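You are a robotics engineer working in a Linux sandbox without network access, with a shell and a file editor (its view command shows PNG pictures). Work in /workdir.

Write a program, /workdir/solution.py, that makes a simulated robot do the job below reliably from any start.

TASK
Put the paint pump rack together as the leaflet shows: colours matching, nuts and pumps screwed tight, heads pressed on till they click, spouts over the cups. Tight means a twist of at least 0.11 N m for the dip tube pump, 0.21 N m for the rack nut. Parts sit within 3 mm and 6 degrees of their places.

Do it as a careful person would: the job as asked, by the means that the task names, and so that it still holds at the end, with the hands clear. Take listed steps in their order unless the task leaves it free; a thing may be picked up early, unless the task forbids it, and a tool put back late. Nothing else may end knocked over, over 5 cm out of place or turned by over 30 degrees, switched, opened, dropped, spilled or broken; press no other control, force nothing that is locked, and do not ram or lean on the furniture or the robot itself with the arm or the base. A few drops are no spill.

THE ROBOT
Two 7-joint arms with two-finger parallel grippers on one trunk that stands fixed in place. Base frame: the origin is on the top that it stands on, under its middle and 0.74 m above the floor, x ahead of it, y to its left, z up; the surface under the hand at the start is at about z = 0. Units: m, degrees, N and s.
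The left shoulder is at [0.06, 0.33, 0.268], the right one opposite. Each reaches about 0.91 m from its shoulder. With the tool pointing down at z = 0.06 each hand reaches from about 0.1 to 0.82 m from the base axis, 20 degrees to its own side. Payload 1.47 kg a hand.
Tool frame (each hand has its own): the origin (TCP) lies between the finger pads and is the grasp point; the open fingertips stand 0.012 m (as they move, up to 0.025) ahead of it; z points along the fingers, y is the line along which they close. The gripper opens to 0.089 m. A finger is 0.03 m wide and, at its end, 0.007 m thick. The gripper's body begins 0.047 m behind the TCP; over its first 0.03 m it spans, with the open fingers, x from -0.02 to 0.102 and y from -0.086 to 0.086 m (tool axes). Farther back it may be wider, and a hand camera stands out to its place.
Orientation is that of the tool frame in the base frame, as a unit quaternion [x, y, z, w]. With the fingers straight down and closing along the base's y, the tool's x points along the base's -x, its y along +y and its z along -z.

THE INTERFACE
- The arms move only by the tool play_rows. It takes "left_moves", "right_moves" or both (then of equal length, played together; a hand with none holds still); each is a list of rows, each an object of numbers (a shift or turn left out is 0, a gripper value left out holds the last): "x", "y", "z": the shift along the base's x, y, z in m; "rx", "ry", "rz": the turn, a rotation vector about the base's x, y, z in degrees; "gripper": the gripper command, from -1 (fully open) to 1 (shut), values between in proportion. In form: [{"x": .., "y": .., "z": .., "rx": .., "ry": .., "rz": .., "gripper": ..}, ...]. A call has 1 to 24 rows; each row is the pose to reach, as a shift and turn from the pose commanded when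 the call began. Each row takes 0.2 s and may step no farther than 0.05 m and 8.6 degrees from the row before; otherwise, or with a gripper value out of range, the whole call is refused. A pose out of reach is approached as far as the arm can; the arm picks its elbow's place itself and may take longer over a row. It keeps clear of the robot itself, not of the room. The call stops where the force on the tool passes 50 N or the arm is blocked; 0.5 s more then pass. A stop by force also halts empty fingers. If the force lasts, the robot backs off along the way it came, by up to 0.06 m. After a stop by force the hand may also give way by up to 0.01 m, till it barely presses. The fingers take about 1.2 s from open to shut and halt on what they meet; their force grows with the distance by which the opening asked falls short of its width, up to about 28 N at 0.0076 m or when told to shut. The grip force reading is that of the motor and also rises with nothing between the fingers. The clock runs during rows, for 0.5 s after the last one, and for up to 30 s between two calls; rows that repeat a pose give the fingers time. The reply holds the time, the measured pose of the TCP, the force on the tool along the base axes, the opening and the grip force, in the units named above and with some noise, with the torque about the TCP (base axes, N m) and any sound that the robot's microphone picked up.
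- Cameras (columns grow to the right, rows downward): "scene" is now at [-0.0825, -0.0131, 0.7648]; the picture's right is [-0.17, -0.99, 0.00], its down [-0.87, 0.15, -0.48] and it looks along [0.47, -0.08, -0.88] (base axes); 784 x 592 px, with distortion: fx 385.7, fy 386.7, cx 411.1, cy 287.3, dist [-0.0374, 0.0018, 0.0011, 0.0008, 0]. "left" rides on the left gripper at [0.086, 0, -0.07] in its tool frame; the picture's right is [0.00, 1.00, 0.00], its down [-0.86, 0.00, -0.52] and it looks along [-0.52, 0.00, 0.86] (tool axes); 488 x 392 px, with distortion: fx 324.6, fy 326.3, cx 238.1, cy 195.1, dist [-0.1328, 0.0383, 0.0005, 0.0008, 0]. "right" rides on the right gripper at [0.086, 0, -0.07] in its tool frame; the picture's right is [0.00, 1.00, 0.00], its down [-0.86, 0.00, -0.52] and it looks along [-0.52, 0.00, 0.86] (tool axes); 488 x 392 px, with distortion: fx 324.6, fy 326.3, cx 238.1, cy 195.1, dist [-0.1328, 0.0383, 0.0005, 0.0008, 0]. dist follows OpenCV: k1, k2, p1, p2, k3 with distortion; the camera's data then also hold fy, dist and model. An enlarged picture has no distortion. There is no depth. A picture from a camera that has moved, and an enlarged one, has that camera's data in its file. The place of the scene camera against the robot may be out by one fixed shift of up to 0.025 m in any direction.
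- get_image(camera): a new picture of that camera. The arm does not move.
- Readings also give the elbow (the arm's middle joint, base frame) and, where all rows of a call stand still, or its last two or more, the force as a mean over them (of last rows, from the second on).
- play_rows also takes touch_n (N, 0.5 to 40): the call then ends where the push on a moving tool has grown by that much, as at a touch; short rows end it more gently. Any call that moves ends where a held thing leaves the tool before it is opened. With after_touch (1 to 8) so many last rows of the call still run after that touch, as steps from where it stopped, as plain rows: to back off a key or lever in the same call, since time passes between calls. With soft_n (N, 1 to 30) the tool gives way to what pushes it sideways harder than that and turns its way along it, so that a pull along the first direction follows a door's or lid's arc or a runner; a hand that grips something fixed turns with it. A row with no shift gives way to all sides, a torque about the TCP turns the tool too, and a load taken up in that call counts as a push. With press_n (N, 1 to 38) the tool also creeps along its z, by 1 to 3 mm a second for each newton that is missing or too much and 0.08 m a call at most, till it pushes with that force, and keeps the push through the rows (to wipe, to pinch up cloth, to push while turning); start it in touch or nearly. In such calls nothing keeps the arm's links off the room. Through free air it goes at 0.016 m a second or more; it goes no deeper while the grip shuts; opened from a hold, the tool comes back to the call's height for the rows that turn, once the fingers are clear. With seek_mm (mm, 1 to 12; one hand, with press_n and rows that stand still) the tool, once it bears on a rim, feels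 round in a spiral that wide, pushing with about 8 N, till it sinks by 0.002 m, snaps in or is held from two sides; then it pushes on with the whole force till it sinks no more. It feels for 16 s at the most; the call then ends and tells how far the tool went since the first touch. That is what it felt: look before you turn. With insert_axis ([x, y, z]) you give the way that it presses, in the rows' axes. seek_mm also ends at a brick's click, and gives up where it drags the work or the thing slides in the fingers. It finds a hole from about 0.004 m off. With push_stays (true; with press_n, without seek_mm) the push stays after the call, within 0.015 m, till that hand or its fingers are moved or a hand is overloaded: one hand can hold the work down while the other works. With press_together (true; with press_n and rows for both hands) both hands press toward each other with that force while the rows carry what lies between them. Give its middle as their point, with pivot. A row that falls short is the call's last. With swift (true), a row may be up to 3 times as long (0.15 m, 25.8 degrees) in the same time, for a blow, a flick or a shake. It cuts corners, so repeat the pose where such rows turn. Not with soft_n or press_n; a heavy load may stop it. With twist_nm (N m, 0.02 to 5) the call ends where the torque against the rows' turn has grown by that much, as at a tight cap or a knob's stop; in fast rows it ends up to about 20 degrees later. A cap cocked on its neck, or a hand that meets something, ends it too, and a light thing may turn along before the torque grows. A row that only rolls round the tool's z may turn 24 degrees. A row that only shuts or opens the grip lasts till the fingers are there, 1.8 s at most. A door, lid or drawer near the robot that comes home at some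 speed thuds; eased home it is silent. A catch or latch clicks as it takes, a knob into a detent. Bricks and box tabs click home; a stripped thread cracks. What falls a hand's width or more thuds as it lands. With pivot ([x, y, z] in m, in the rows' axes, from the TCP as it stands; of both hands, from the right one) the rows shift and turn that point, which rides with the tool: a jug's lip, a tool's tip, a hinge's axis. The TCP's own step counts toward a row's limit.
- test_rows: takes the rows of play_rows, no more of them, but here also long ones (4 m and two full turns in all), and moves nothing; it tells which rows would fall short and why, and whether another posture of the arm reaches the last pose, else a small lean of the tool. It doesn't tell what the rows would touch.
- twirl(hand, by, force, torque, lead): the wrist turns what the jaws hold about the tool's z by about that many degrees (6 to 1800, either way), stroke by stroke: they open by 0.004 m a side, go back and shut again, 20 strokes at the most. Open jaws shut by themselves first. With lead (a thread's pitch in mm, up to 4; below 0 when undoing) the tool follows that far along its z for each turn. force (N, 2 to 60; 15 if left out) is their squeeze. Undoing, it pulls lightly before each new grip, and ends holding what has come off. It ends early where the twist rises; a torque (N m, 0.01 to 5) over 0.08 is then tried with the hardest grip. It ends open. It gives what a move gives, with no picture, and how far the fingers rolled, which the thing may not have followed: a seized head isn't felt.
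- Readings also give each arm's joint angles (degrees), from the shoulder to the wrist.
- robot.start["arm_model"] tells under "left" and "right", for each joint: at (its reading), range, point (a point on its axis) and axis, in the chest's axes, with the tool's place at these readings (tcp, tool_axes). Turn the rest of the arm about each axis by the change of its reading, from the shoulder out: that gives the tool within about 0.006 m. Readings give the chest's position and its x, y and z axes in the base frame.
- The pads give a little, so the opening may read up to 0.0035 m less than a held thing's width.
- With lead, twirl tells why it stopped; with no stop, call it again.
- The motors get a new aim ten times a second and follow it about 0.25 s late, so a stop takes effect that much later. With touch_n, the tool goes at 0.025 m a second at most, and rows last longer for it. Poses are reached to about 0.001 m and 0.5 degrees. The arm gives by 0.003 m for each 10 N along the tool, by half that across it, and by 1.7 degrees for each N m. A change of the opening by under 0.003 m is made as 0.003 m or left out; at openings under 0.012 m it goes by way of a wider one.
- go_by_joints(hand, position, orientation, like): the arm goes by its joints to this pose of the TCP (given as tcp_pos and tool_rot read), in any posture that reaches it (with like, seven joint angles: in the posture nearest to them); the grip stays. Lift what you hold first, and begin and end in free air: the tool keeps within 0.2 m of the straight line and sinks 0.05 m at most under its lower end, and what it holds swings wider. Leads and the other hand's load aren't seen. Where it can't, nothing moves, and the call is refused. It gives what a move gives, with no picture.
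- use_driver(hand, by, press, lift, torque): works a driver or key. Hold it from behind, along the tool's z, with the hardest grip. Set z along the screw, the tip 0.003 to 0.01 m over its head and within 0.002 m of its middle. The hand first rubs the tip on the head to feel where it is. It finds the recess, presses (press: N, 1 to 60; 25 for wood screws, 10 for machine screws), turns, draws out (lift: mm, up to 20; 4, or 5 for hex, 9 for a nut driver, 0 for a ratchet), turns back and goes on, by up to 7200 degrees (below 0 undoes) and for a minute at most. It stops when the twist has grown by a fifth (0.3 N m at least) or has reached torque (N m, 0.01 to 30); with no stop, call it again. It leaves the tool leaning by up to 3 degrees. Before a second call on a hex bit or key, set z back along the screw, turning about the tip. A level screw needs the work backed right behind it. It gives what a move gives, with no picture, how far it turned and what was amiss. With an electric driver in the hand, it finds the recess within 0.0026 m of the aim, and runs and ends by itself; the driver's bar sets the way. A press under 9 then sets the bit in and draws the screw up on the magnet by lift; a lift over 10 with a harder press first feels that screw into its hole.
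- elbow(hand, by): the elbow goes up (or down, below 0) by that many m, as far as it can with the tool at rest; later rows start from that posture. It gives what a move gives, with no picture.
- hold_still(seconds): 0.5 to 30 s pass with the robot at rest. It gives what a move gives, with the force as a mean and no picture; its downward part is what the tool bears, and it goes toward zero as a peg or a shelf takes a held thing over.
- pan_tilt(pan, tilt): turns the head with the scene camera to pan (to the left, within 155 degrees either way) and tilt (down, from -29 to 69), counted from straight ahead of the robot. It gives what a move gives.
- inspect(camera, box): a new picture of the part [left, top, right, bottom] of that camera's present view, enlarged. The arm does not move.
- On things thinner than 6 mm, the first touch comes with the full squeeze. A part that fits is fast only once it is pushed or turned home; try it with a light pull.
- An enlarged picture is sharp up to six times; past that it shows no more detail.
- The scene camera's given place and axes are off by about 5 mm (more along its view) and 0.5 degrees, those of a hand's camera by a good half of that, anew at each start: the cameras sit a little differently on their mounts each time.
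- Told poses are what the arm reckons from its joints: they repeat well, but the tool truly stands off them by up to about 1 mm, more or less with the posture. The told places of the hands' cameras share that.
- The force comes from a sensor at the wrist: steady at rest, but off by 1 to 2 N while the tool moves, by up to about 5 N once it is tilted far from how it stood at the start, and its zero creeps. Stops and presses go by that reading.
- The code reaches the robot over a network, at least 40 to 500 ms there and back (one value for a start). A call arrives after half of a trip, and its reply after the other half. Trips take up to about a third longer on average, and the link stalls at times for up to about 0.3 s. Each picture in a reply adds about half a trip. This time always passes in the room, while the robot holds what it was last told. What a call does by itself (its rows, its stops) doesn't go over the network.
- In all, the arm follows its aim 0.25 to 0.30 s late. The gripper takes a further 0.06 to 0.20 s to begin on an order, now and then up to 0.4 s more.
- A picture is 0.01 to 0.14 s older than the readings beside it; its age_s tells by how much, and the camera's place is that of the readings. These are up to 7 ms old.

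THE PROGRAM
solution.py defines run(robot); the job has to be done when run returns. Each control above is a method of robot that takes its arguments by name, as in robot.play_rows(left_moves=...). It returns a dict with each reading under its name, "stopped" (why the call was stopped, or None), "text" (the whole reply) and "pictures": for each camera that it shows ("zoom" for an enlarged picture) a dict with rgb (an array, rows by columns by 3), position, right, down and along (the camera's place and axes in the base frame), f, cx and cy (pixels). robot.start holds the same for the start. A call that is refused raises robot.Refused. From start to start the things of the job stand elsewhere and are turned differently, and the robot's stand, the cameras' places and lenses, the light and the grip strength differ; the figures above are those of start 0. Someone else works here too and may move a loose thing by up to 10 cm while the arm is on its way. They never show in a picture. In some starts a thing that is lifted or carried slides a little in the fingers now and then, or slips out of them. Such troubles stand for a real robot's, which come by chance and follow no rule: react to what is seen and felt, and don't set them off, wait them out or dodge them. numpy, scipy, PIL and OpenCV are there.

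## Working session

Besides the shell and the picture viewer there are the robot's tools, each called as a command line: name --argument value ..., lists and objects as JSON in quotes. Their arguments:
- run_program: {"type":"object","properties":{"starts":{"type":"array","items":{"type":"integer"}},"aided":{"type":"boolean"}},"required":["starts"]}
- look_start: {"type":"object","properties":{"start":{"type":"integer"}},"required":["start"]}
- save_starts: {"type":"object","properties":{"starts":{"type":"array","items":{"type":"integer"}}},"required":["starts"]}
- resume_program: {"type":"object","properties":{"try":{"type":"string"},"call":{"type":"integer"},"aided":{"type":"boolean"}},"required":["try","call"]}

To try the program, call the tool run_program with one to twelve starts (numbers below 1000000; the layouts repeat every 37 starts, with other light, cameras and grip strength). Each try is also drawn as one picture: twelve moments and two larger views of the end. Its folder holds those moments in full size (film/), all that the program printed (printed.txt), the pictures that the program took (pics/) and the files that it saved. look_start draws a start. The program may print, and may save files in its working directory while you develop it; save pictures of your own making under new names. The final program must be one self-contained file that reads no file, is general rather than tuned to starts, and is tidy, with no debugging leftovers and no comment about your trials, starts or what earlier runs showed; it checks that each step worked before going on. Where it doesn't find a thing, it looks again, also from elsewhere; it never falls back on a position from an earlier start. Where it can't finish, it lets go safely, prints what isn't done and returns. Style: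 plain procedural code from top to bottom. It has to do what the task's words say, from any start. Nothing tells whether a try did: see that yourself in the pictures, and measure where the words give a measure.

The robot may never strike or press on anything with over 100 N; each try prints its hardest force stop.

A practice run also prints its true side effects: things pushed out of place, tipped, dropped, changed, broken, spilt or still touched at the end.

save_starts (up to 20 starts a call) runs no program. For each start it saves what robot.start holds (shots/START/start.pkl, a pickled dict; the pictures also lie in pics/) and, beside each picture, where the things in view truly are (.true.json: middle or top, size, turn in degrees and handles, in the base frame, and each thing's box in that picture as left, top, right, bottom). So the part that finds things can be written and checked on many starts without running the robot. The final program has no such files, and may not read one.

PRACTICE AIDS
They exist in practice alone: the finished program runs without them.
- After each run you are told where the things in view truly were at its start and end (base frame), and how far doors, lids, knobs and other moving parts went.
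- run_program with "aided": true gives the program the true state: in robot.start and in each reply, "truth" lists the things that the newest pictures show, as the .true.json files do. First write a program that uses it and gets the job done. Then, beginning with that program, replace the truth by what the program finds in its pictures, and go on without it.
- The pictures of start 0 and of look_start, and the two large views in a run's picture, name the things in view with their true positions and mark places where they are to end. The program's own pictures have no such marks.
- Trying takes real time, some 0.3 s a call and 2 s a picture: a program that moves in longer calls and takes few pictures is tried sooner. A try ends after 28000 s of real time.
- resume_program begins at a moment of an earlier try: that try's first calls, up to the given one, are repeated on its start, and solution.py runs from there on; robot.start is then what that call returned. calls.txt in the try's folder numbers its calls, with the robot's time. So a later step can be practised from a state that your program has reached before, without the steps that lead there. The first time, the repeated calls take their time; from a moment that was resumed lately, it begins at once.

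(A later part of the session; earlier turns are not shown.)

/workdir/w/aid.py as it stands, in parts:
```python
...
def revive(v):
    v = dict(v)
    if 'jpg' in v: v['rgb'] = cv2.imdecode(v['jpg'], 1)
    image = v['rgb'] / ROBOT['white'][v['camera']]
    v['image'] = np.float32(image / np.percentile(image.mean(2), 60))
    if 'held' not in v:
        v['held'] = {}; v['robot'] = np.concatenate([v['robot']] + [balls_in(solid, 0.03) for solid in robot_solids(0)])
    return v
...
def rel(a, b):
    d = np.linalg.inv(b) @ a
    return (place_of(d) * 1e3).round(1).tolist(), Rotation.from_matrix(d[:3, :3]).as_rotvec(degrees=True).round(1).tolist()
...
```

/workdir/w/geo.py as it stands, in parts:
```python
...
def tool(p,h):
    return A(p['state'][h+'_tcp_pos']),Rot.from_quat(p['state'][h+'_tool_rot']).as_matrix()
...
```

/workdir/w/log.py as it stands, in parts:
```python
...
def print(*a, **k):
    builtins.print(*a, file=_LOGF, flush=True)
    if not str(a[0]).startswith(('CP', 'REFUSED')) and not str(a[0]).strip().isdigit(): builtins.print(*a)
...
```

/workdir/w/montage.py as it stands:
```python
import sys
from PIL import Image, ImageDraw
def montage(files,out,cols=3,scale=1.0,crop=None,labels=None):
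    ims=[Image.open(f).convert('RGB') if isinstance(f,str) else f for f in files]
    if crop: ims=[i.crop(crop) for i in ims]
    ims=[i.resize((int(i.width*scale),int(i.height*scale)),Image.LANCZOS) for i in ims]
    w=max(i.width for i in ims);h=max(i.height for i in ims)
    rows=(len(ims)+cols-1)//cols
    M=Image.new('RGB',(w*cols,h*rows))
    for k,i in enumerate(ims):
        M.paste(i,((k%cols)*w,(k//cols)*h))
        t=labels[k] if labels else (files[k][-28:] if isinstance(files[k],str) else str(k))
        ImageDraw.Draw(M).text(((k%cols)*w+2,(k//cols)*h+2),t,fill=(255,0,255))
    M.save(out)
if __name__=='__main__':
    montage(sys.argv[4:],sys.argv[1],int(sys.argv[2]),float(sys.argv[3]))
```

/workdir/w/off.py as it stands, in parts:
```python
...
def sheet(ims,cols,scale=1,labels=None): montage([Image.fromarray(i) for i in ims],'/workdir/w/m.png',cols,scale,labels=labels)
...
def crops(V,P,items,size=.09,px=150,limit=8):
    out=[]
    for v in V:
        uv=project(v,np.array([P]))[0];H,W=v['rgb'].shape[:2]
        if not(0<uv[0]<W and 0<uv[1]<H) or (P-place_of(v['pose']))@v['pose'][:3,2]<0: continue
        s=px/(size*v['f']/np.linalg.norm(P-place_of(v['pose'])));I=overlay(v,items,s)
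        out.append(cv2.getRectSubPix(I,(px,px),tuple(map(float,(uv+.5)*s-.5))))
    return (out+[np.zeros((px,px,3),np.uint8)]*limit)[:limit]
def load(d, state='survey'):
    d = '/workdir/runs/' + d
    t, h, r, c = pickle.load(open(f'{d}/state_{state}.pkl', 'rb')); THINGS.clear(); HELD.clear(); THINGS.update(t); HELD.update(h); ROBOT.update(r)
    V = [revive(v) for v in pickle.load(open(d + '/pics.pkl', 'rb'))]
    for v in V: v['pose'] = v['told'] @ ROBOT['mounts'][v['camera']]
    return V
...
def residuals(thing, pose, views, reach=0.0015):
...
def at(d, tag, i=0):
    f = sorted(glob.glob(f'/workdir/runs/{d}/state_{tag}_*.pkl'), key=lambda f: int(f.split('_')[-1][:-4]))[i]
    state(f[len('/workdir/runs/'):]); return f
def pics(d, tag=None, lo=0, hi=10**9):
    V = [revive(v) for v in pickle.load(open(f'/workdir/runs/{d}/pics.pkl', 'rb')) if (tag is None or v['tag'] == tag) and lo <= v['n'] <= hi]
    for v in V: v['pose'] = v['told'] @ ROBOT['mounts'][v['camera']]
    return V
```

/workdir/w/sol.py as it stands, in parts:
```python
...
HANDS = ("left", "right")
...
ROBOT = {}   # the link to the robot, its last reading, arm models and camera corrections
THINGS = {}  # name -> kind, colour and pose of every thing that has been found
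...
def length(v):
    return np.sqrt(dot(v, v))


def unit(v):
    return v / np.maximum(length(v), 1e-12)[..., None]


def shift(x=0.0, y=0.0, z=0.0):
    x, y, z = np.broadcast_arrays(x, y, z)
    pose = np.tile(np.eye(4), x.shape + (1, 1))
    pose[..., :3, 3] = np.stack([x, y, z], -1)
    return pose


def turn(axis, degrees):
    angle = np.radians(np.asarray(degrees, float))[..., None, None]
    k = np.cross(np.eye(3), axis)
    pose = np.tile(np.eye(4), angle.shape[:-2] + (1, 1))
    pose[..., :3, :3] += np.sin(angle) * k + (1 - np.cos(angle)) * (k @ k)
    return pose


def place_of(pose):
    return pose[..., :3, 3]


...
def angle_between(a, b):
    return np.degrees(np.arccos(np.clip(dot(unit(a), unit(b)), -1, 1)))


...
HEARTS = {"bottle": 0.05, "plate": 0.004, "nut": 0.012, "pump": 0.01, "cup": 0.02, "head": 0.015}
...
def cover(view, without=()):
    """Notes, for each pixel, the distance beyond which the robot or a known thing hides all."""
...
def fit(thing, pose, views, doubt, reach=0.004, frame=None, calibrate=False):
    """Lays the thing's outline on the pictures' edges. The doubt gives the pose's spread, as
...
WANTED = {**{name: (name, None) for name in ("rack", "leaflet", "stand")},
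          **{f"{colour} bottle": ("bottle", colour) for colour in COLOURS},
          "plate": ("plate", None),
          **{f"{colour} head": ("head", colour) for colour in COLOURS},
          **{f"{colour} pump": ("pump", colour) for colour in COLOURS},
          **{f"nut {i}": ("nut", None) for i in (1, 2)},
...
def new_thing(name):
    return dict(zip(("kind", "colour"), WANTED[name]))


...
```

```bash
cd /workdir; w/brief.sh 040 75 103 107 106 100 98
```

```text
== 75
plate@180  288 plan plate None
plate@180  288 plan plate relay z 0.000 tilt 0 None
plate@180  288 plan plate relay z 0.018 tilt 0 None
plate@180  288 plan blue pump relay z 0.019 tilt 90 ('left', 1.7, 0.014, 0.038, 'lean', 90)
nut_1@243  380 plan nut 1 None
nut_1@243  380 plan nut 1 relay z 0.000 tilt 0 ('left', 1.5, 0.014, 0.03, 'lean', 30, 'way', [0.03, 0.0, 0.03])
nut_1@243  431 match nut 1 2 0.66 ([0.33, 0.011, -0.0], 0)
nut_1@243  431 recheck nut 1 True ([15.5, 74.9, -0.0], [0.0, 0.0, 30.0])
nut_2@327  683 ! play_rows stopped in row 2 (right hand): the held thing left the tool; the commanded pose is now the measured one
nut_2@327 nut 2: the nut 2 is not between the fingers as it should be
recover@346  687 find nut 2
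recover@346  705 match nut 2 4 0.56 ([0.14, -0.101, 0.024], 160)
recover@346  740 match nut 2 3 0.58 ([0.129, -0.096, 0.013], 89)
recover@346  740 found nut 2 [ 0.129 -0.096 0.013] [ 0.99 -0.12 0.01]
nut_2@375  740 plan nut 2 None
nut_2@375  740 plan nut 2 relay z 0.000 tilt 0 ('left', 5.7, 0.014, 0.03, 'lean', 45)
nut_2@375  777 hold 0.62 ([0.8, 3.1, -1.7], [-8.2, 2.1, -0.0]) w 0.0288
red_pump@455  1015 plan red pump ('left', 10.7, 0.014, 0.038, 'lean', 75)
yellow_pump@515  1152 plan yellow pump ('right', 10.9, 0.014, 0.038, 'lean', 75)
blue_head@831  1706 hold 0.70 ([-0.1, -0.1, 0.9], [-0.3, -0.1, -2.6]) w 0.0288
blue_head@831 The rack is put together.
== 103
plate@177  310 plan plate None
plate@177  310 plan plate relay z 0.000 tilt 0 None
plate@177  310 plan plate relay z 0.018 tilt 0 None
plate@177  310 plan red pump relay z 0.019 tilt 90 ('left', 5.8, 0.014, 0.038, 'lean', 105)
nut_1@242  451 hold 0.74 ([-3.4, 3.7, -1.8], [1.7, 1.6, -0.0]) w 0.0308
nut_1@242  482 thread_takes False [-0.4, 0.5, -2.8] w 0.0305
nut_1@242  504 thread_takes False [-1.3, 0.4, -2.8] w 0.0305
nut_1@242  525 thread_takes False [-1.1, 0.2, -3.0] w 0.0305
nut_1@242  547 thread_takes False [-1.2, 0.8, -3.2] w 0.0305
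nut_1@242  568 thread_takes False [-1.4, -0.0, -3.4] w 0.0305
nut_1@242  590 thread_takes False [-2.0, -0.9, -3.8] w 0.0305
nut_1@242  611 thread_takes False [-1.1, 0.7, -3.8] w 0.0305
nut_1@242  633 thread_takes False [-1.8, 0.7, -3.7] w 0.0305
nut_1@242  655 thread_takes False [-3.5, -0.6, -7.9] w 0.0308
nut_1@242  833 recheck rack True ([-5.0, 1.5, 0.0], [0.0, -0.0, -1.6])
nut_1@242  833 seat nut 1 ([2.1, 2.3, 3.0], [0.5, 2.2, -0.1]) score 0.75 seen 1.19
nut_1@242 nut 1: the nut 1 is not seen in its place
nut_2@389  880 plan nut 2 None
nut_2@389  880 plan nut 2 relay z 0.000 tilt 0 ('left', 2.5, 0.014, 0.03, 'lean', 45, 'way', [0.03, 0.0, 0.03])
nut_2@389  920 hold 0.50 ([-5.4, -1.6, 0.2], [-0.6, 2.0, 0.0]) w 0.0289
nut_2@389  926 ! play_rows stopped in row 4 (left hand): the held thing left the tool; the commanded pose is now the measured one
nut_2@389 nut 2: the nut 2 is not between the fingers as it should be
recover@416  934 find nut 2
recover@416  968 match nut 2 4 0.57 ([0.226, 0.19, 0.015], 90)
recover@416  1007 match nut 2 3 0.62 ([0.226, 0.19, 0.013], 90)
recover@416  1007 found nut 2 [0.226 0.19 0.013] [ 0.23 -0.97 -0.01]
recover@416  1007 recheck yellow head True ([5.0, 0.9, -0.0], [-0.0, 0.0, 0.2])
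recover@416  1007 recheck yellow pump True ([-0.8, 1.8, -5.4], [2.1, -3.5, -0.0])
nut_2@451  1007 plan nut 2 None
nut_2@451  1007 plan nut 2 relay z 0.000 tilt 0 ('left', 7.1, 0.014, 0.03, 'lean', 45)
nut_2@451  1049 hold 0.59 ([-5.0, -0.2, -2.4], [-0.1, 1.5, 0.1]) w 0.0289
red_pump@523  1312 hold 0.46 ([-0.5, -0.4, -2.8], [-0.2, -0.8, -0.0]) w 0.0373
yellow_pump@589  1424 plan yellow pump None
yellow_pump@589  1424 plan yellow pump relay z 0.019 tilt 90 ('right', 2.5, 0.014, 0.038, 'lean', 120)
yellow_pump@589  1442 recheck yellow pump True ([3.0, -1.3, 6.5], [-0.8, 1.6, 0.0])
yellow_pump@589  1442 plan yellow pump None
yellow_pump@589  1442 plan yellow pump relay z 0.019 tilt 90 ('right', 5.6, 0.014, 0.038, 'lean', 105)
yellow_pump@589  1495 match blue pump 2 0.36 ([0.317, -0.004, 0.048], 76)
yellow_pump@589  1495 recheck blue pump False ([0.0, -0.0, 0.0], [-0.0, -0.0, -0.0])
blue_head@959 The rack is put together.
== 107
plate@182  289 plan plate None
plate@182  289 plan plate relay z 0.000 tilt 0 None
plate@182  289 plan plate relay z 0.018 tilt 0 None
plate@182  289 plan blue pump relay z 0.019 tilt 90 ('right', 6.0, 0.014, 0.038, 'lean', 75)
plate@182  360 hold 0.32 ([-0.1, -0.1, -0.1], [-0.2, 0.0, -0.1]) w 0.0466
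plate@182  375 seat plate ([-0.2, 0.5, 0.9], [0.1, 1.0, -0.1]) score 0.43 seen 2.22
nut_2@294  592 plan nut 2 None
nut_2@294  592 plan nut 2 relay z 0.000 tilt 0 ('right', 1.2, 0.014, 0.03, 'lean', 15)
nut_2@294  628 hold 0.72 ([-4.2, 2.3, -1.1], [2.0, 2.7, -0.0]) w 0.03
red_pump@370  859 plan red pump None
red_pump@370  859 plan red pump relay z 0.019 tilt 90 ('right', 9.8, 0.014, 0.038, 'lean', 150, 'way', [0.03, 0.0, 0.03])
red_pump@370  874 recheck red pump True ([2.4, -0.6, -0.9], [-1.5, -6.1, 0.0])
red_pump@370  935 recheck red pump True ([0.3, 0.0, 0.2], [-2.5, -9.3, 0.0])
red_head@693  1480 plan red head None
red_head@693  1480 plan red head relay z 0.000 tilt 0 ('right', 1.9, 0.014, 0.029, 'lean', 45)
blue_head@827 The rack is put together.
== 106
plate@177  311 hold 0.22 ([-0.1, 0.4, 0.3], [-0.0, 0.2, 0.2]) w 0.0468
plate@177  316 hold 0.32 ([-0.0, -0.2, 0.0], [-0.0, -0.0, -0.0]) w 0.0468
plate@177  325 seat plate ([-0.0, 0.3, 0.4], [-0.1, 0.1, -0.0]) score 0.40 seen 2.22
nut_2@257  568 hold 0.75 ([-0.8, -4.9, -2.7], [-2.0, 0.5, 0.0]) w 0.0309
blue_pump@429  1028 plan blue pump ('right', 10.6, 0.014, 0.038, 'lean', 60)
blue_head@708 The rack is put together.
== 100
nut_2@261  671 hold 0.75 ([4.3, 3.7, -3.1], [1.4, -1.2, -0.0]) w 0.0308
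red_pump@313  864 plan red pump None
red_pump@313  864 plan red pump relay z 0.019 tilt 90 ('right', 6.6, 0.014, 0.038, 'lean', 90)
yellow_pump@404 tries 3 5.9
blue_pump@473  1246 plan blue pump ('left', 9.3, 0.014, 0.038, 'lean', 75)
blue_pump@473  1294 hold 0.41 ([2.0, 3.3, -1.4], [2.2, -1.1, -0.0]) w 0.0372
red_head@642  1580 plan red head None
red_head@642  1580 plan red head relay z 0.000 tilt 0 ('left', 1.1, 0.014, 0.029, 'lean', 15)
red_head@642  1677 ! play_rows stopped in row 1 (left hand): the held thing left the tool; the commanded pose is now the measured one
red_head@642 red head: the red head is not between the fingers as it should be
recover@691  1682 find red head
recover@691  1708 match red head 4 0.79 ([0.312, -0.248, 0.013], 86)
recover@691  1727 match red head 3 0.81 ([0.312, -0.247, 0.013], 84)
recover@691  1727 found red head [ 0.312 -0.247 0.013] [-0.05 -0.99 0.1 ]
red_head@715  1727 plan red head None
red_head@715  1727 plan red head relay z 0.000 tilt 0 None
red_head@715  1727 plan red head relay z 0.018 tilt 0 None
red_head@715  1727 plan red head relay z 0.015 tilt 90 ('left', 4.0, 0.014, 0.008, 'lean', 90)
red_head@715  1788 plan red head None
red_head@715  1788 plan red head relay z 0.000 tilt 0 ('left', 12.5, 0.007, 0.008, 'lean', 60)
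red_head@715  1796 recheck red head True ([2.8, -2.6, -0.5], [1.8, -2.3, -6.4])
red_head@715  1804 recheck red head True ([1.6, 0.2, -0.4], [-7.6, -2.7, -0.1])
red_head@715  1824 hold 0.51 ([2.0, 3.4, -1.0], [4.3, -3.7, -0.7]) w 0.008
red_head@715  1845 recheck red head True ([-1.9, 0.2, 0.0], [0.0, -0.0, -4.9])
blue_head@870  1989 plan blue head None
blue_head@870  1989 plan blue head relay z 0.000 tilt 0 ('left', 6.0, 0.014, 0.029, 'lean', 45)
blue_head@870  2031 hold 0.67 ([-4.5, -2.2, -1.7], [-6.9, 12.4, -1.4]) w 0.0287
blue_head@870 blue head: the blue head cannot be put there as it is held
recover@895 blue head: the blue head cannot be put there as it is held
recover@896 blue head: the blue head cannot be put there as it is held
recover@896 blue head: the blue head cannot be put there as it is held
recover@896 blue head: the blue head cannot be put there as it is held
recover@896 blue head: the blue head cannot be put there as it is held
recover@896 Not done: blue head.
== 98
plate@180  292 plan plate None
plate@180  292 plan plate relay z 0.000 tilt 0 None
plate@180  292 plan plate relay z 0.018 tilt 0 None
plate@180  292 plan blue pump relay z 0.019 tilt 90 ('left', 2.4, 0.014, 0.038, 'lean', 75)
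plate@180  331 hold 0.32 ([0.9, -0.2, 1.0], [-0.4, 0.0, 0.1]) w 0.0381
plate@180  331 match rack 2 0.08 ([0.347, -0.005, 0.0], 0)
plate@180  331 recheck rack False ([0.0, -0.0, 0.0], [0.0, -0.0, 0.0])
yellow_pump@406  966 plan yellow pump ('right', 9.3, 0.014, 0.038, 'lean', 60, 'way', [-0.028, -0.011, 0.003])
yellow_pump@406  1017 hold 0.59 ([2.3, -0.8, 0.6], [-0.9, -2.9, -0.1]) w 0.0371
blue_head@759 The rack is put together.
```

```bash
cd /workdir; sed -n '/CP nut_1/,/CP nut_2/p' runs/040_start103/log.txt | cut -c1-250 | head -70; cat w/off.py; ls runs/040_start100/*.pkl | tail -12
```

```text
CP nut_1 242 t 413.0 real 540
   413  plan nut 1  ('left', 1.0, 0.014, 0.03, 'lean', 0, 'way', [0.0, 0.0, 0.03]) cpu 0.2
   425   recheck rack True ([1.8, -0.9, 0.0], [0.0, 0.0, 0.0])
   451   hold 0.74 ([-3.4, 3.7, -1.8], [1.7, 1.6, -0.0]) w 0.0308
   458   hold 0.74 ([0.3, 0.0, -0.2], [-0.0, -0.0, -0.0]) w 0.0308
   463   is_down True [-0.5, 1.1, -2.6] F [0.5, -0.2, 0.2] w 0.0308 
   474    roll 270 sank -0.70 j7 144
   482    roll -270 sank 0.90 j7 -112
   482   thread_takes False [-0.4, 0.5, -2.8] F [0.5, 0.7, 4.7] w 0.0305 
   485   is_down True [-0.8, 0.1, -2.8] F [0.5, 0.3, 0.2] w 0.0305 
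   496    roll 270 sank -0.40 j7 140
   504    roll -270 sank 0.30 j7 -116
   504   thread_takes False [-1.3, 0.4, -2.8] F [-0.8, 0.8, 4.7] w 0.0305 
   507   is_down True [-0.2, -0.2, -2.8] F [0.2, -0.2, 0.4] w 0.0305 
   517    roll 270 sank -1.20 j7 138
   525    roll -270 sank 1.10 j7 -118
   525   thread_takes False [-1.1, 0.2, -3.0] F [-0.5, 0.4, 4.8] w 0.0305 
   528   is_down True [-0.7, 0.2, -2.7] F [0.4, 0.5, 3.1] w 0.0305 
   539    roll 270 sank -1.00 j7 136
   547    roll -270 sank 1.20 j7 -120
   547   thread_takes False [-1.2, 0.8, -3.2] F [-0.6, 0.7, 4.7] w 0.0305 
   550   is_down True [-0.8, -0.3, -3.0] F [0.5, 0.0, 0.1] w 0.0305 
   560    roll 270 sank -0.50 j7 135
   568    roll -270 sank 0.90 j7 -121
   568   thread_takes False [-1.4, -0.0, -3.4] F [-0.4, 0.2, 4.6] w 0.0305 
   572   is_down True [-0.8, -0.6, -3.3] F [-0.2, 0.0, 0.6] w 0.0305 
   582    roll 270 sank -0.90 j7 134
   590    roll -270 sank 1.30 j7 -121
   590   thread_takes False [-2.0, -0.9, -3.8] F [-0.6, 0.8, 4.9] w 0.0305 
   593   is_down True [-0.7, 0.4, -3.4] F [1.2, 0.2, 2.7] w 0.0305 
   603    roll 270 sank -0.90 j7 133
   611    roll -270 sank 1.00 j7 -122
   611   thread_takes False [-1.1, 0.7, -3.8] F [1.3, -2.2, 2.1] w 0.0305 
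   615   is_down True [-0.0, 1.1, -3.6] F [0.1, -0.6, 0.1] w 0.0305 
   625    roll 270 sank 0.10 j7 132
   633    roll -270 sank 0.20 j7 -123
   633   thread_takes False [-1.8, 0.7, -3.7] F [1.2, -1.0, 3.1] w 0.0305 
   636   is_down True [0.4, 0.4, -3.9] F [0.0, -0.1, 0.5] w 0.0305 
   647    roll 270 sank -0.50 j7 132
   655    roll -270 sank 4.40 j7 -122
   655   thread_takes False [-3.5, -0.6, -7.9] F [7.1, 0.4, 3.0] w 0.0308 
   658   is_down True [1.7, -1.5, -5.8] F [0.4, -0.2, -0.3] w 0.0305 
   668    roll 270 sank 1.30 j7 133
   668   thread_takes True [-1.7, -3.4, -8.7] F [5.4, 4.8, 5.7] w 0.0305 
   738   twirl z 0.1500 fingers rolled: 980.0 | strokes: 6
   805   twirl z 0.1501 fingers rolled: 900.0 | strokes: 6
   831   twirl z 0.1518 fingers rolled: 19.0 | strokes: 2 | stopped: the twist at the wrist rose to the torque asked for
   833   recheck rack True ([-5.0, 1.5, 0.0], [0.0, -0.0, -1.6])
   833   seat nut 1 ([2.1, 2.3, 3.0], [0.5, 2.2, -0.1]) score 0.75 seen 1.19
nut 1: the nut 1 is not seen in its place
CP recover 364 t 832.7 real 1025
CP nut_1 365 t 836.6 real 1026
   849   recheck rack True ([1.8, 1.4, 0.0], [-0.0, 0.0, 2.9])
   879   twirl z 0.1597 fingers rolled: 1.0 | strokes: 2 | stopped: the twist at the wrist rose to the torque asked for
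   880   seat nut 1 ([-0.4, -0.2, -0.2], [-0.7, -0.4, -0.0]) score 0.75 seen 1.19
CP nut_2 389 t 880.5 real 1061
import sys,pickle,os; sys.path.insert(0,'/workdir/w')
exec(open('/workdir/w/sol.py').read()); exec(open('/workdir/w/aid.py').read())
from PIL import Image
from montage import montage
def offline(s=0):
    class R: start=pickle.load(open(f'/workdir/shots/{s}/start.pkl','rb'))
    THINGS.clear();HELD.clear();wake(R)
import glob
def survey_data(d):
    TR,start=pickle.load(open(d+'/truth.pkl','rb'))
    class R: pass
    R.start=start;THINGS.clear();HELD.clear();wake(R)
    return TR,[revive(v) for v in pickle.load(open(d+'/pics.pkl','rb'))]
def sheet(ims,cols,scale=1,labels=None): montage([Image.fromarray(i) for i in ims],'/workdir/w/m.png',cols,scale,labels=labels)
def found(d):
    TR,_=survey_data(d);V,T,M=pickle.load(open(d+'/found.pkl','rb'));THINGS.update(T);ROBOT['mounts'].update(M)
    return TR,[revive(v) for v in V]
def crops(V,P,items,size=.09,px=150,limit=8):
    out=[]
    for v in V:
        uv=project(v,np.array([P]))[0];H,W=v['rgb'].shape[:2]
        if not(0<uv[0]<W and 0<uv[1]<H) or (P-place_of(v['pose']))@v['pose'][:3,2]<0: continue
        s=px/(size*v['f']/np.linalg.norm(P-place_of(v['pose'])));I=overlay(v,items,s)
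        out.append(cv2.getRectSubPix(I,(px,px),tuple(map(float,(uv+.5)*s-.5))))
    return (out+[np.zeros((px,px,3),np.uint8)]*limit)[:limit]
def load(d, state='survey'):
    d = '/workdir/runs/' + d
    t, h, r, c = pickle.load(open(f'{d}/state_{state}.pkl', 'rb')); THINGS.clear(); HELD.clear(); THINGS.update(t); HELD.update(h); ROBOT.update(r)
    V = [revive(v) for v in pickle.load(open(d + '/pics.pkl', 'rb'))]
    for v in V: v['pose'] = v['told'] @ ROBOT['mounts'][v['camera']]
    return V
def mounts(): return {c: rel(m, np.eye(4)) for c, m in ROBOT['mounts'].items()}
def residuals(thing, pose, views, reach=0.0015):
    rows, _ = looks(thing); out = []
    for k, v in enumerate(views):
        p, n, sh = outline(rows, (place_of(v['pose']) - place_of(pose)) @ pose[:3, :3]); P, N = carried(pose, p), rotated(pose, n)
        sh &= in_sight(v, P, project(v, P))
        if sh.sum() < 6: continue
        off, st, px = find_edges(v, P[sh], N[sh], rows[sh, 15:18], reach)
        out += [(k, i, o, s, *nn) for i, o, s, nn in zip(np.flatnonzero(sh), off, st, n[sh]) if s > 0.08]
    return np.array(out), rows
def state(path):
    t, h, r, c = pickle.load(open('/workdir/runs/' + path, 'rb')); THINGS.clear(); HELD.clear(); THINGS.update(t); HELD.update(h); ROBOT.update(r)
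def topmap(extra=(), name='/workdir/w/m.png', s=800):
    I = np.full((int(0.9 * s), int(1.5 * s), 3), 255, np.uint8); y0 = place_of(THINGS['rack']['pose'])[1]
    def draw(b, col):
        for x, y, z, r in b[np.argsort(b[:, 2])]: cv2.circle(I, (int((0.75 + y0 - y) * s), int((0.8 - x) * s)), max(int(r * s), 1), col, -1 if col != (0, 200, 0) else 1)
    for so in robot_solids(): draw(balls_in(so, 0.02), (200, 200, 200))
    for n, t in THINGS.items(): draw(balls_at(t['pose'], thing_balls(t['kind'])), {'red': (0, 0, 255), 'blue': (255, 0, 0), 'yellow': (0, 200, 230)}.get(t['colour'], {'stand': (100, 160, 200), 'plate': (150, 150, 150), 'leaflet': (220, 220, 180)}.get(t['kind'], (60, 60, 60))))
    for b in extra: draw(b, (0, 200, 0))
    cv2.imwrite(name, I); return I
def at(d, tag, i=0):
    f = sorted(glob.glob(f'/workdir/runs/{d}/state_{tag}_*.pkl'), key=lambda f: int(f.split('_')[-1][:-4]))[i]
    state(f[len('/workdir/runs/'):]); return f
def pics(d, tag=None, lo=0, hi=10**9):
    V = [revive(v) for v in pickle.load(open(f'/workdir/runs/{d}/pics.pkl', 'rb')) if (tag is None or v['tag'] == tag) and lo <= v['n'] <= hi]
    for v in V: v['pose'] = v['told'] @ ROBOT['mounts'][v['camera']]
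    return V
runs/040_start100/state_plate_179.pkl
runs/040_start100/state_recover_691.pkl
runs/040_start100/state_recover_895.pkl
runs/040_start100/state_recover_896.pkl
runs/040_start100/state_red_bottle_75.pkl
runs/040_start100/state_red_head_642.pkl
runs/040_start100/state_red_head_715.pkl
runs/040_start100/state_red_pump_313.pkl
runs/040_start100/state_survey_75.pkl
runs/040_start100/state_yellow_bottle_113.pkl
runs/040_start100/state_yellow_head_818.pkl
runs/040_start100/state_yellow_pump_404.pkl
```

```bash
cd /workdir; for s in 106 100; do sed -n '/CP nut_2/,/CP red_pump/p' runs/040_start$s/log.txt | cut -c1-150 | head -70; done; grep -h -A2 "is_down True" runs/040_*/log.txt | grep -B1 " roll " | cut -c1-80 | grep -v "^--" | paste - - | awk '{print $4,$5,$6, $(NF-4), $(NF-2)}' | head -60
```

```text
CP nut_2 257 t 534.5 real 672
   534  plan nut 2  ('right', 0.8, 0.014, 0.03, 'lean', 0, 'way', [0.0, 0.0, 0.03]) cpu 0.3
   568   hold 0.75 ([-0.8, -4.9, -2.7], [-2.0, 0.5, 0.0]) w 0.0309
   575   hold 0.77 ([0.3, 0.4, 0.0], [0.0, -0.0, 0.0]) w 0.0309
   579   is_down True [-0.1, -0.5, -4.4] F [-0.1, -0.6, 1.0] w 0.0304 
   589    roll 270 sank 0.90 j7 -134
   589   thread_takes True [1.7, 0.7, -5.3] F [-4.1, 3.3, 5.7] w 0.0304 
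   658   twirl z 0.1534 fingers rolled: 960.0 | strokes: 6
   725   twirl z 0.1503 fingers rolled: 900.0 | strokes: 6
   753   twirl z 0.1513 fingers rolled: 61.0 | strokes: 2 | stopped: the twist at the wrist rose to the torque asked for
   755   seat nut 2 ([-0.3, 0.7, -1.5], [0.1, -0.1, -0.0]) score 0.65 seen 2.30
CP red_pump 307 t 754.7 real 916
CP nut_2 261 t 625.3 real 753
   625  plan nut 2  ('left', 1.2, 0.014, 0.03, 'lean', 0, 'way', [0.0, 0.0, 0.03]) cpu 0.2
   642   recheck yellow pump True ([2.8, -0.0, -2.2], [0.8, 0.5, 0.0])
   642   recheck blue pump True ([1.9, 1.6, 1.9], [-0.1, 0.1, 0.1])
   671   hold 0.75 ([4.3, 3.7, -3.1], [1.4, -1.2, -0.0]) w 0.0308
   674   hold 0.75 ([-0.3, -0.5, 0.6], [0.0, -0.0, -0.0]) w 0.0308
   681   hold 0.78 ([-0.2, -0.4, 0.7], [-0.1, -0.0, -0.0]) w 0.0308
   688   is_down True [0.4, 0.3, -3.8] F [0.2, 0.3, 1.6] w 0.0308 
   699    roll 270 sank 1.10 j7 138
   699   thread_takes True [-2.2, 0.9, -5.5] F [1.8, 4.7, 5.4] w 0.0308 
   768   twirl z 0.1521 fingers rolled: 930.0 | strokes: 6
   835   twirl z 0.1495 fingers rolled: 890.0 | strokes: 6
   862   twirl z 0.1495 fingers rolled: 62.0 | strokes: 3 | stopped: the twist at the wrist rose to the torque asked for
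   864   seat nut 2 ([0.5, 0.0, 1.2], [-0.4, -0.3, 0.0]) score 0.79 seen 1.19
CP red_pump 313 t 864.0 real 990
[0.9, 1.9, -0.9] 270 1.10
[0.4, 0.3, -3.8] 270 1.10
[0.4, 0.8, -0.2] 270 3.10
[-0.4, 0.1, 0.2] 270 2.80
[0.5, 0.1, -0.1] 270 3.10
[-0.5, 1.1, -2.6] 270 -0.70
sank 0.90 j7 [0.5, 0.2]
sank -0.40 j7 -270 0.30
[-0.2, -0.2, -2.8] 270 -1.20
sank 1.10 j7 [0.4, 3.1]
sank -1.00 j7 -270 1.20
[-0.8, -0.3, -3.0] 270 -0.50
sank 0.90 j7 [-0.2, 0.6]
sank -0.90 j7 -270 1.30
[-0.7, 0.4, -3.4] 270 -0.90
sank 1.00 j7 [0.1, 0.1]
sank 0.10 j7 -270 0.20
[0.4, 0.4, -3.9] 270 -0.50
sank 4.40 j7 [0.4, -0.3]
sank 1.30 j7 [0.3, 0.8]
sank 1.00 j7 [-0.2, 0.9]
sank 3.10 j7 [0.0, 0.6]
sank 3.10 j7 [0.6, -0.6]
sank 2.80 j7 [0.3, 0.5]
sank 1.10 j7 [-0.1, 1.0]
sank 0.90 j7 [0.3, 0.5]
sank 3.10 j7 [-0.3, 1.3]
sank 2.80 j7 [0.1, 0.7]
sank 2.80 j7 [0.5, 0.0]
sank 0.90 j7 [-0.9, -0.4]
sank 0.90 j7 [-0.5, -0.1]
sank 3.00 j7 [-0.1, -0.5]
sank 3.30 j7 [-0.6, 0.1]
sank 3.30 j7 [0.4, 0.3]
sank 1.10 j7 [0.6, -0.1]
sank 1.00 j7 [0.6, 0.0]
sank 2.90 j7 [0.0, 0.2]
sank 3.00 j7 [0.4, 0.3]
sank 2.80 j7 [0.1, 0.5]
sank 0.80 j7 [-0.1, 0.1]
sank 0.60 j7 [0.0, 0.1]
sank 2.70 j7 [-0.4, 0.2]
sank 2.90 j7 [-0.8, 0.1]
sank 3.10 j7 270 3.10
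```

```bash
cd /workdir/w; cat > t9.py <<'E'
exec(open('off.py').read())
ims=[]
for d,tag,i in (('040_start103','nut 1',0),('040_start106','nut 2',0),('040_start100','nut 2',0)):
    at(d,tag.replace(' ','_'),i)
    V=[v for v in pics(d,tag) if v['held']]
    print(d,[(v['n'],v['camera']) for v in V][:8])
    for v in V[:4]:
        h=list(v['held'])[0]; name,hold=v['held'][h]
        if v is V[0]: nominal=hold
        P=v['tools'][h]@hold
        ims+=crops([v],place_of(P)+.01*Z,[(THINGS[name],P)],size=.08,px=330,limit=1)
        print(v['n'],v['camera'],rel(hold,nominal), rel(hold,np.eye(4))[0])
sheet(ims,4)
E
python3 t9.py
```

```text
040_start103 [(265, 'left'), (266, 'scene'), (268, 'left'), (269, 'scene')]
265 left ([0.0, 0.0, 0.0], [0.0, 0.0, 0.0]) [0.0, 0.0, 28.7]
266 scene ([0.0, 0.0, 0.0], [0.0, 0.0, 0.0]) [0.0, 0.0, 28.7]
268 left ([-3.4, 3.7, -1.8], [1.7, 1.6, -0.0]) [-5.0, -0.2, 30.5]
269 scene ([-3.4, 3.7, -1.8], [1.7, 1.6, -0.0]) [-5.0, -0.2, 30.5]
040_start106 [(280, 'right'), (281, 'scene'), (283, 'right'), (284, 'scene')]
280 right ([0.0, 0.0, 0.0], [0.0, 0.0, -0.0]) [0.0, 0.0, 28.7]
281 scene ([0.0, 0.0, 0.0], [0.0, 0.0, -0.0]) [0.0, 0.0, 28.7]
283 right ([-0.8, -4.9, -2.7], [-2.0, 0.5, 0.0]) [-4.9, 0.4, 31.4]
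284 scene ([-0.8, -4.9, -2.7], [-2.0, 0.5, 0.0]) [-4.9, 0.4, 31.4]
040_start100 [(285, 'left'), (286, 'scene'), (288, 'left'), (289, 'scene'), (291, 'left'), (292, 'scene')]
285 left ([0.0, -0.0, 0.0], [0.0, 0.0, 0.0]) [0.0, 0.0, 28.7]
286 scene ([0.0, -0.0, 0.0], [0.0, 0.0, 0.0]) [0.0, 0.0, 28.7]
288 left ([4.3, 3.7, -3.1], [1.4, -1.2, -0.0]) [-5.6, -0.4, 31.7]
289 scene ([4.3, 3.7, -3.1], [1.4, -1.2, -0.0]) [-5.6, -0.4, 31.7]
```

View /workdir/w/m.png

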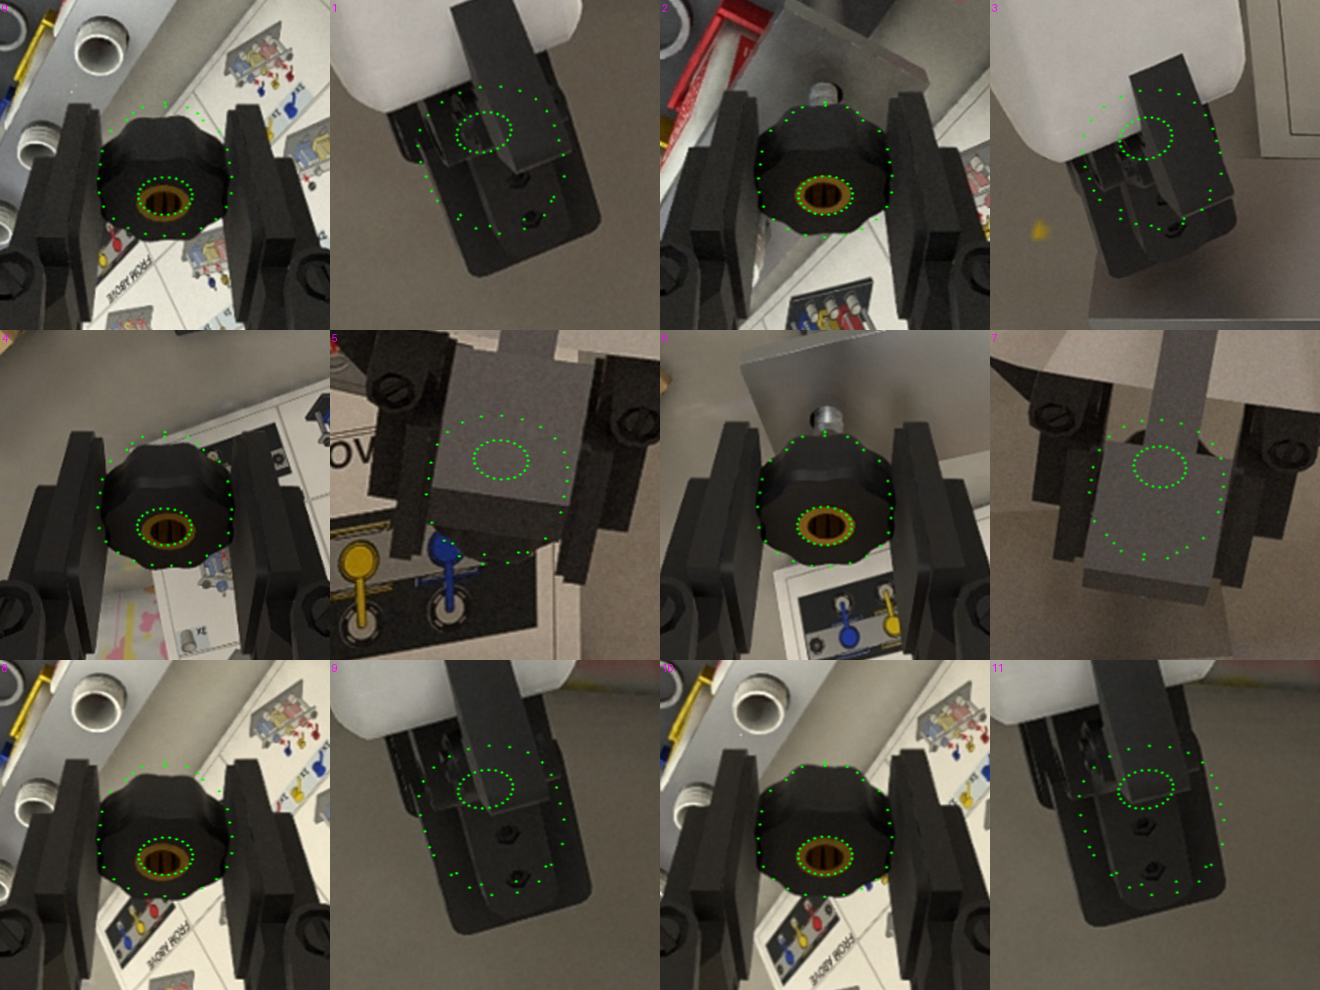

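```bash
cd /workdir/w; cat > t9.py <<'E'
exec(open('off.py').read())
out=[]
for d in sorted(glob.glob('/workdir/runs/04*_start*')+glob.glob('/workdir/runs/03[01]_start*')):
    d=os.path.basename(d)
    try: at(d,'end')
    except Exception as e: continue
    raw=[v for v in pickle.load(open(f'/workdir/runs/{d}/pics.pkl','rb')) if v['held'] and v['camera'] in HANDS and v['camera'] in v['held']]
    seen=set(); nominal={}
    for v in raw:
        name,hold=v['held'][v['camera']]
        key=name
        exact=abs(hold[1,3])<1e-9
        if exact: nominal[name]=hold
        if name not in nominal: continue
        v=dict(v); v['nominal']=nominal[name]; v['first']=exact; v['name']=name; v['run']=d; v['white']=ROBOT['white'][v['camera']]; v['pose']=v['told']@ROBOT['mounts'][v['camera']]
        out.append(v)
pickle.dump(out,open('holds.pkl','wb')); print(len(out))
import collections; print(collections.Counter(WANTED[v['name']][0] for v in out))
E
python3 t9.py
```

```text
585
Counter({'pump': 139, 'bottle': 116, 'head': 110, 'cup': 102, 'nut': 82, 'plate': 36})
```

```bash
cd /workdir/w; cat > t9.py <<'E'
exec(open('off.py').read())
at('040_start103','end')
H=pickle.load(open('holds.pkl','rb'))
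def rv(v):
    ROBOT['white'][v['camera']]=v['white']; return revive(v)
THINGS.clear()
for kind in ('nut','pump','head','cup','bottle'):
    R=[]
    for v in [v for v in H if WANTED[v['name']][0]==kind and v['first']]:
        v=rv(v); thing=new_thing(v['name']); cover(v); tool=v['tools'][v['camera']]; P=tool@v['nominal']
        pads=tool@shift(z=.012)
        p,_=fit(thing,P,[v],(0.006,0.0005,0.006,0.4,0.6,0.5),0.002,pads)
        sight=unit(place_of(P)+HEARTS[kind]*P[:3,2]-place_of(v['pose'])); dlt=place_of(p)-place_of(P)
        across=np.cross(sight,tool[:3,1])
        R.append((1e3*dlt@sight,1e3*dlt@across,angle_between(P[:3,2],-tool[:3,2])))
    R=np.array(R); print(kind,len(R),'along med %.1f mad %.1f across med %.1f mad %.1f'%(np.median(R[:,0]),np.median(np.abs(R[:,0]-np.median(R[:,0]))),np.median(R[:,1]),np.median(np.abs(R[:,1]-np.median(R[:,1])))))
    if kind=='nut': print(R.round(1).tolist())
E
python3 t9.py
```

```text
nut 44 along med 2.2 mad 0.9 across med 0.4 mad 0.3
[[3.2, 0.1, 0.0], [-0.1, 0.9, 0.0], [-0.7, 0.1, 15.0], [1.9, 0.4, 0.0], [2.5, 0.4, 0.0], [0.2, -0.3, 0.0], [3.3, 0.2, 0.0], [0.5, 0.4, 15.0], [1.3, 0.5, 0.0], [1.3, 0.3, 0.0], [0.1, 0.6, 0.0], [2.8, 0.4, 0.0], [3.3, 1.9, 0.0], [2.5, 0.0, 0.0], [2.3, -0.7, 0.0], [2.6, 0.3, 0.0], [1.6, 0.7, 0.0], [1.7, 0.2, 0.0], [4.2, 0.3, 30.0], [2.2, 0.8, 0.0], [1.5, 0.2, 0.0], [1.2, -0.1, 0.0], [2.9, 0.3, 0.0], [-0.8, 0.1, 15.0], [-0.4, 1.3, 0.0], [-0.2, -0.5, 0.0], [2.7, 0.4, 0.0], [-0.1, 1.2, 0.0], [4.1, 1.4, 0.0], [3.0, 1.7, 0.0], [2.0, 0.7, 45.0], [3.0, -1.8, 45.0], [4.0, 1.5, 0.0], [2.0, 0.4, 0.0], [3.7, 0.9, 0.0], [3.3, -0.6, 0.0], [-1.6, 0.7, 15.0], [3.1, 1.5, 0.0], [-0.5, 0.3, 30.0], [1.4, 0.0, 0.0], [2.9, 0.2, 45.0], [2.9, 0.7, 0.0], [3.0, -0.7, 0.0], [5.5, 1.2, 0.0]]
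pump 74 along med 0.3 mad 1.0 across med -0.6 mad 0.6
head 56 along med -0.8 mad 0.7 across med 0.2 mad 0.5
cup 51 along med 0.0 mad 0.6 across med 0.3 mad 0.4
bottle 58 along med 0.1 mad 0.5 across med -0.3 mad 0.4
```

```bash
cd /workdir/w; cat > t9.py <<'E'
exec(open('off.py').read())
at('040_start103','end')
H=pickle.load(open('holds.pkl','rb'))
def rv(v):
    ROBOT['white'][v['camera']]=v['white']; return revive(v)
THINGS.clear()
A=[];ims=[]
for v in [v for v in H if WANTED[v['name']][0]=='nut' and v['first']]:
    v=rv(v); thing=new_thing(v['name']); cover(v); tool=v['tools'][v['camera']]; P=tool@v['nominal']
    if angle_between(P[:3,2],-tool[:3,2])>1: continue
    P=tool@shift(z=v['nominal'][2,3])@turn(Y,180)@turn(Z,180)
    p,_=fit(thing,P,[v],(0.001,0.0005,0.0002,0.4,0.6,0.5),0.002,tool@shift(z=.012))
    r,rows=residuals(thing,p,[v]); A.append(r)
    if len(ims)<6 and len(A)%5==0: ims+=crops([v],place_of(p)+.01*Z,[(thing,p)],size=.045,px=440,limit=1)
A=np.concatenate(A)
for i in np.unique(A[:,1]).astype(int):
    a=A[A[:,1]==i]; print(i,(rows[i,:3]*1e3).round(1),rows[i,18],len(a),'%.2f'%(1e3*np.median(a[:,2])),'%.2f'%(1e3*a[:,2].std()),'str %.2f'%np.median(a[:,3]))
sheet([np.uint8(255*(i/255)**0.6) for i in ims],3)
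E
python3 t9.py
```

```text
0 [ 5.9  0.8 20. ] 0.0 35 0.05 0.34 str 0.25
1 [ 5.5  2.3 20. ] 0.0 35 -0.04 0.30 str 0.26
2 [ 4.8  3.7 20. ] 0.0 35 -0.14 0.37 str 0.25
3 [ 3.7  4.8 20. ] 0.0 35 -0.11 0.43 str 0.23
4 [ 2.3  5.5 20. ] 0.0 35 -0.09 0.44 str 0.23
5 [ 0.8  5.9 20. ] 0.0 35 -0.25 0.48 str 0.23
6 [-0.8  5.9 20. ] 0.0 35 -0.10 0.42 str 0.23
7 [-2.3  5.5 20. ] 0.0 35 -0.21 0.50 str 0.23
8 [-3.7  4.8 20. ] 0.0 35 -0.02 0.46 str 0.23
9 [-4.8  3.7 20. ] 0.0 35 0.12 0.35 str 0.23
10 [-5.5  2.3 20. ] 0.0 35 0.31 0.36 str 0.23
11 [-5.9  0.8 20. ] 0.0 35 0.18 0.32 str 0.23
12 [-5.9 -0.8 20. ] 0.0 35 0.16 0.37 str 0.23
13 [-5.5 -2.3 20. ] 0.0 35 0.18 0.37 str 0.24
14 [-4.8 -3.7 20. ] 0.0 35 0.08 0.39 str 0.23
15 [-3.7 -4.8 20. ] 0.0 35 0.07 0.48 str 0.23
16 [-2.3 -5.5 20. ] 0.0 35 -0.18 0.41 str 0.22
17 [-0.8 -5.9 20. ] 0.0 35 -0.13 0.37 str 0.22
18 [ 0.8 -5.9 20. ] 0.0 35 -0.22 0.49 str 0.23
19 [ 2.3 -5.5 20. ] 0.0 35 -0.24 0.42 str 0.25
20 [ 3.7 -4.8 20. ] 0.0 35 0.01 0.46 str 0.24
21 [ 4.8 -3.7 20. ] 0.0 35 0.07 0.39 str 0.25
22 [ 5.5 -2.3 20. ] 0.0 35 0.05 0.37 str 0.25
23 [ 5.9 -0.8 20. ] 0.0 35 -0.01 0.35 str 0.26
30 [-6.7 13.2 19. ] 0.0 13 0.02 0.46 str 1.16
31 [-10.5  10.5  19. ] 0.0 35 -0.33 0.48 str 1.11
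32 [-13.2   6.7  19. ] 0.0 35 0.00 0.52 str 1.13
33 [-14.6   2.3  19. ] 0.0 35 0.03 0.40 str 1.17
34 [-14.6  -2.3  19. ] 0.0 35 -0.02 0.43 str 1.14
35 [-13.2  -6.7  19. ] 0.0 35 0.09 0.46 str 1.22
36 [-10.5 -10.5  19. ] 0.0 35 -0.28 0.52 str 1.18
37 [ -6.7 -13.2  19. ] 0.0 8 0.15 0.24 str 1.24
44 [14.3  3.8  6.5] 0.0 35 -0.40 0.53 str 0.85
45 [10.5 10.5  6.5] 0.0 35 -0.65 0.68 str 0.72
46 [ 3.8 14.3  6.5] 0.0 3 -0.03 0.03 str 0.28
53 [  3.8 -14.3   6.5] 0.0 1 0.17 0.00 str 0.22
54 [ 10.5 -10.5   6.5] 0.0 35 -0.45 0.93 str 0.77
55 [14.3 -3.8  6.5] 0.0 35 -0.06 0.71 str 0.84
56 [0. 0. 8.] 0.0152 1 -0.74 0.00 str 0.26
59 [0. 0. 8.] -0.0152 3 -0.20 0.11 str 0.38
62 [10.6  2.8  0. ] 0.0 35 -1.45 0.72 str 0.68
63 [7.8 7.8 0. ] 0.0 35 -0.26 0.57 str 0.72
64 [ 2.8 10.6  0. ] 0.0 33 1.35 0.63 str 0.67
71 [  2.8 -10.6   0. ] 0.0 34 1.25 0.77 str 0.70
72 [ 7.8 -7.8  0. ] 0.0 35 -0.42 0.63 str 0.71
73 [10.6 -2.8  0. ] 0.0 35 -1.04 0.85 str 0.66
```

View /workdir/w/m.png

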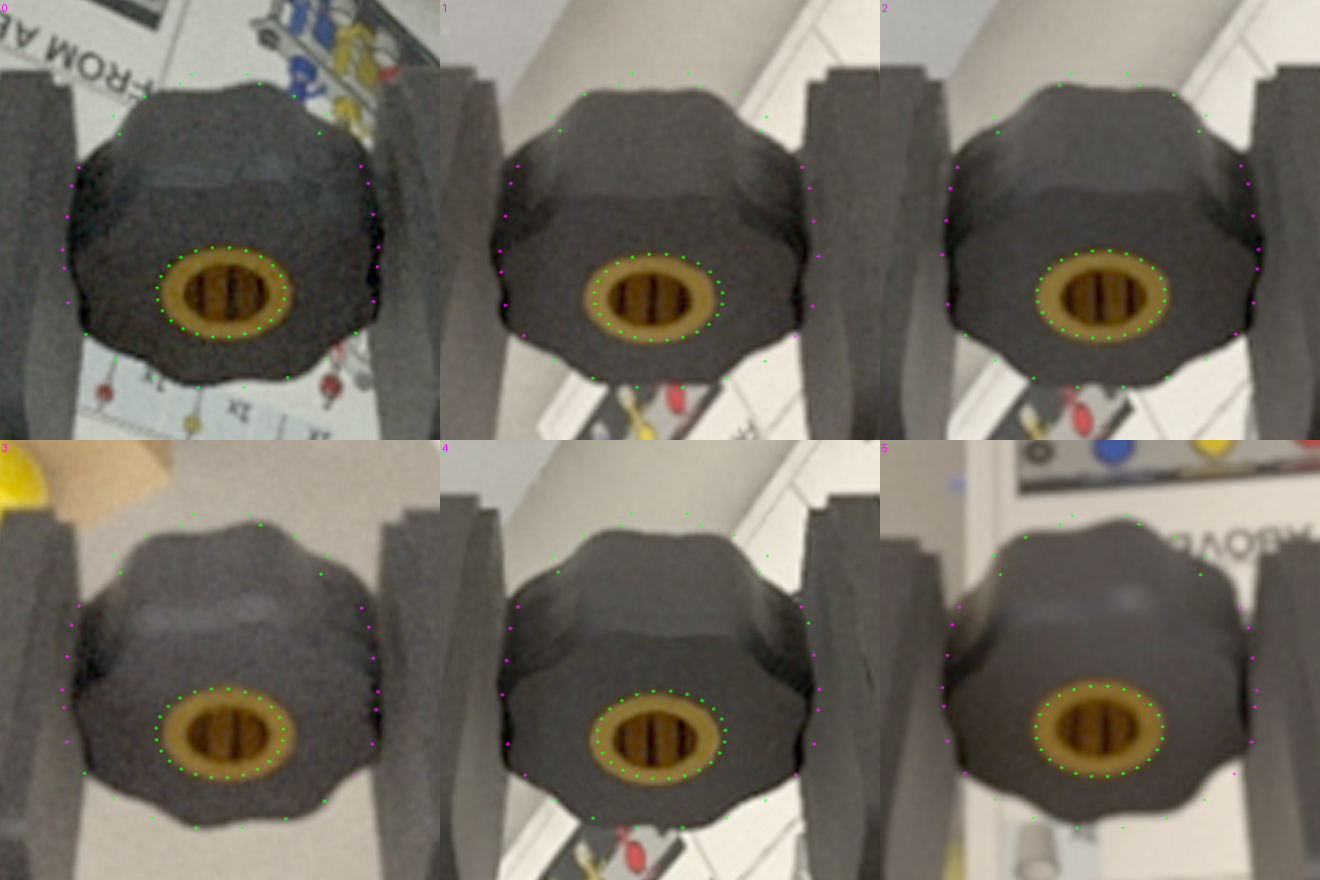

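```bash
cd /workdir/w; cat > t9.py <<'E'
exec(open('off.py').read())
ims=[]
for d,i in (('040_start103',1),('040_start75',1)):
    at(d,'nut_2',i); P=THINGS['nut 2']['pose']; n={'040_start103':451,'040_start75':375}[d]
    V=pics(d,None,n-14,n+14)
    V=[v for v in V if v['camera']!='scene' and not v['held']]
    V.sort(key=lambda v:-v['f']/length(place_of(v['pose'])-place_of(P)))
    ims+=crops(V,place_of(P@shift(z=.01)),[(THINGS['nut 2'],P)],size=.05,px=330,limit=4)
sheet([np.uint8(255*(i/255)**0.6) for i in ims],4)
E
python3 t9.py
```

```text
(no output)
```

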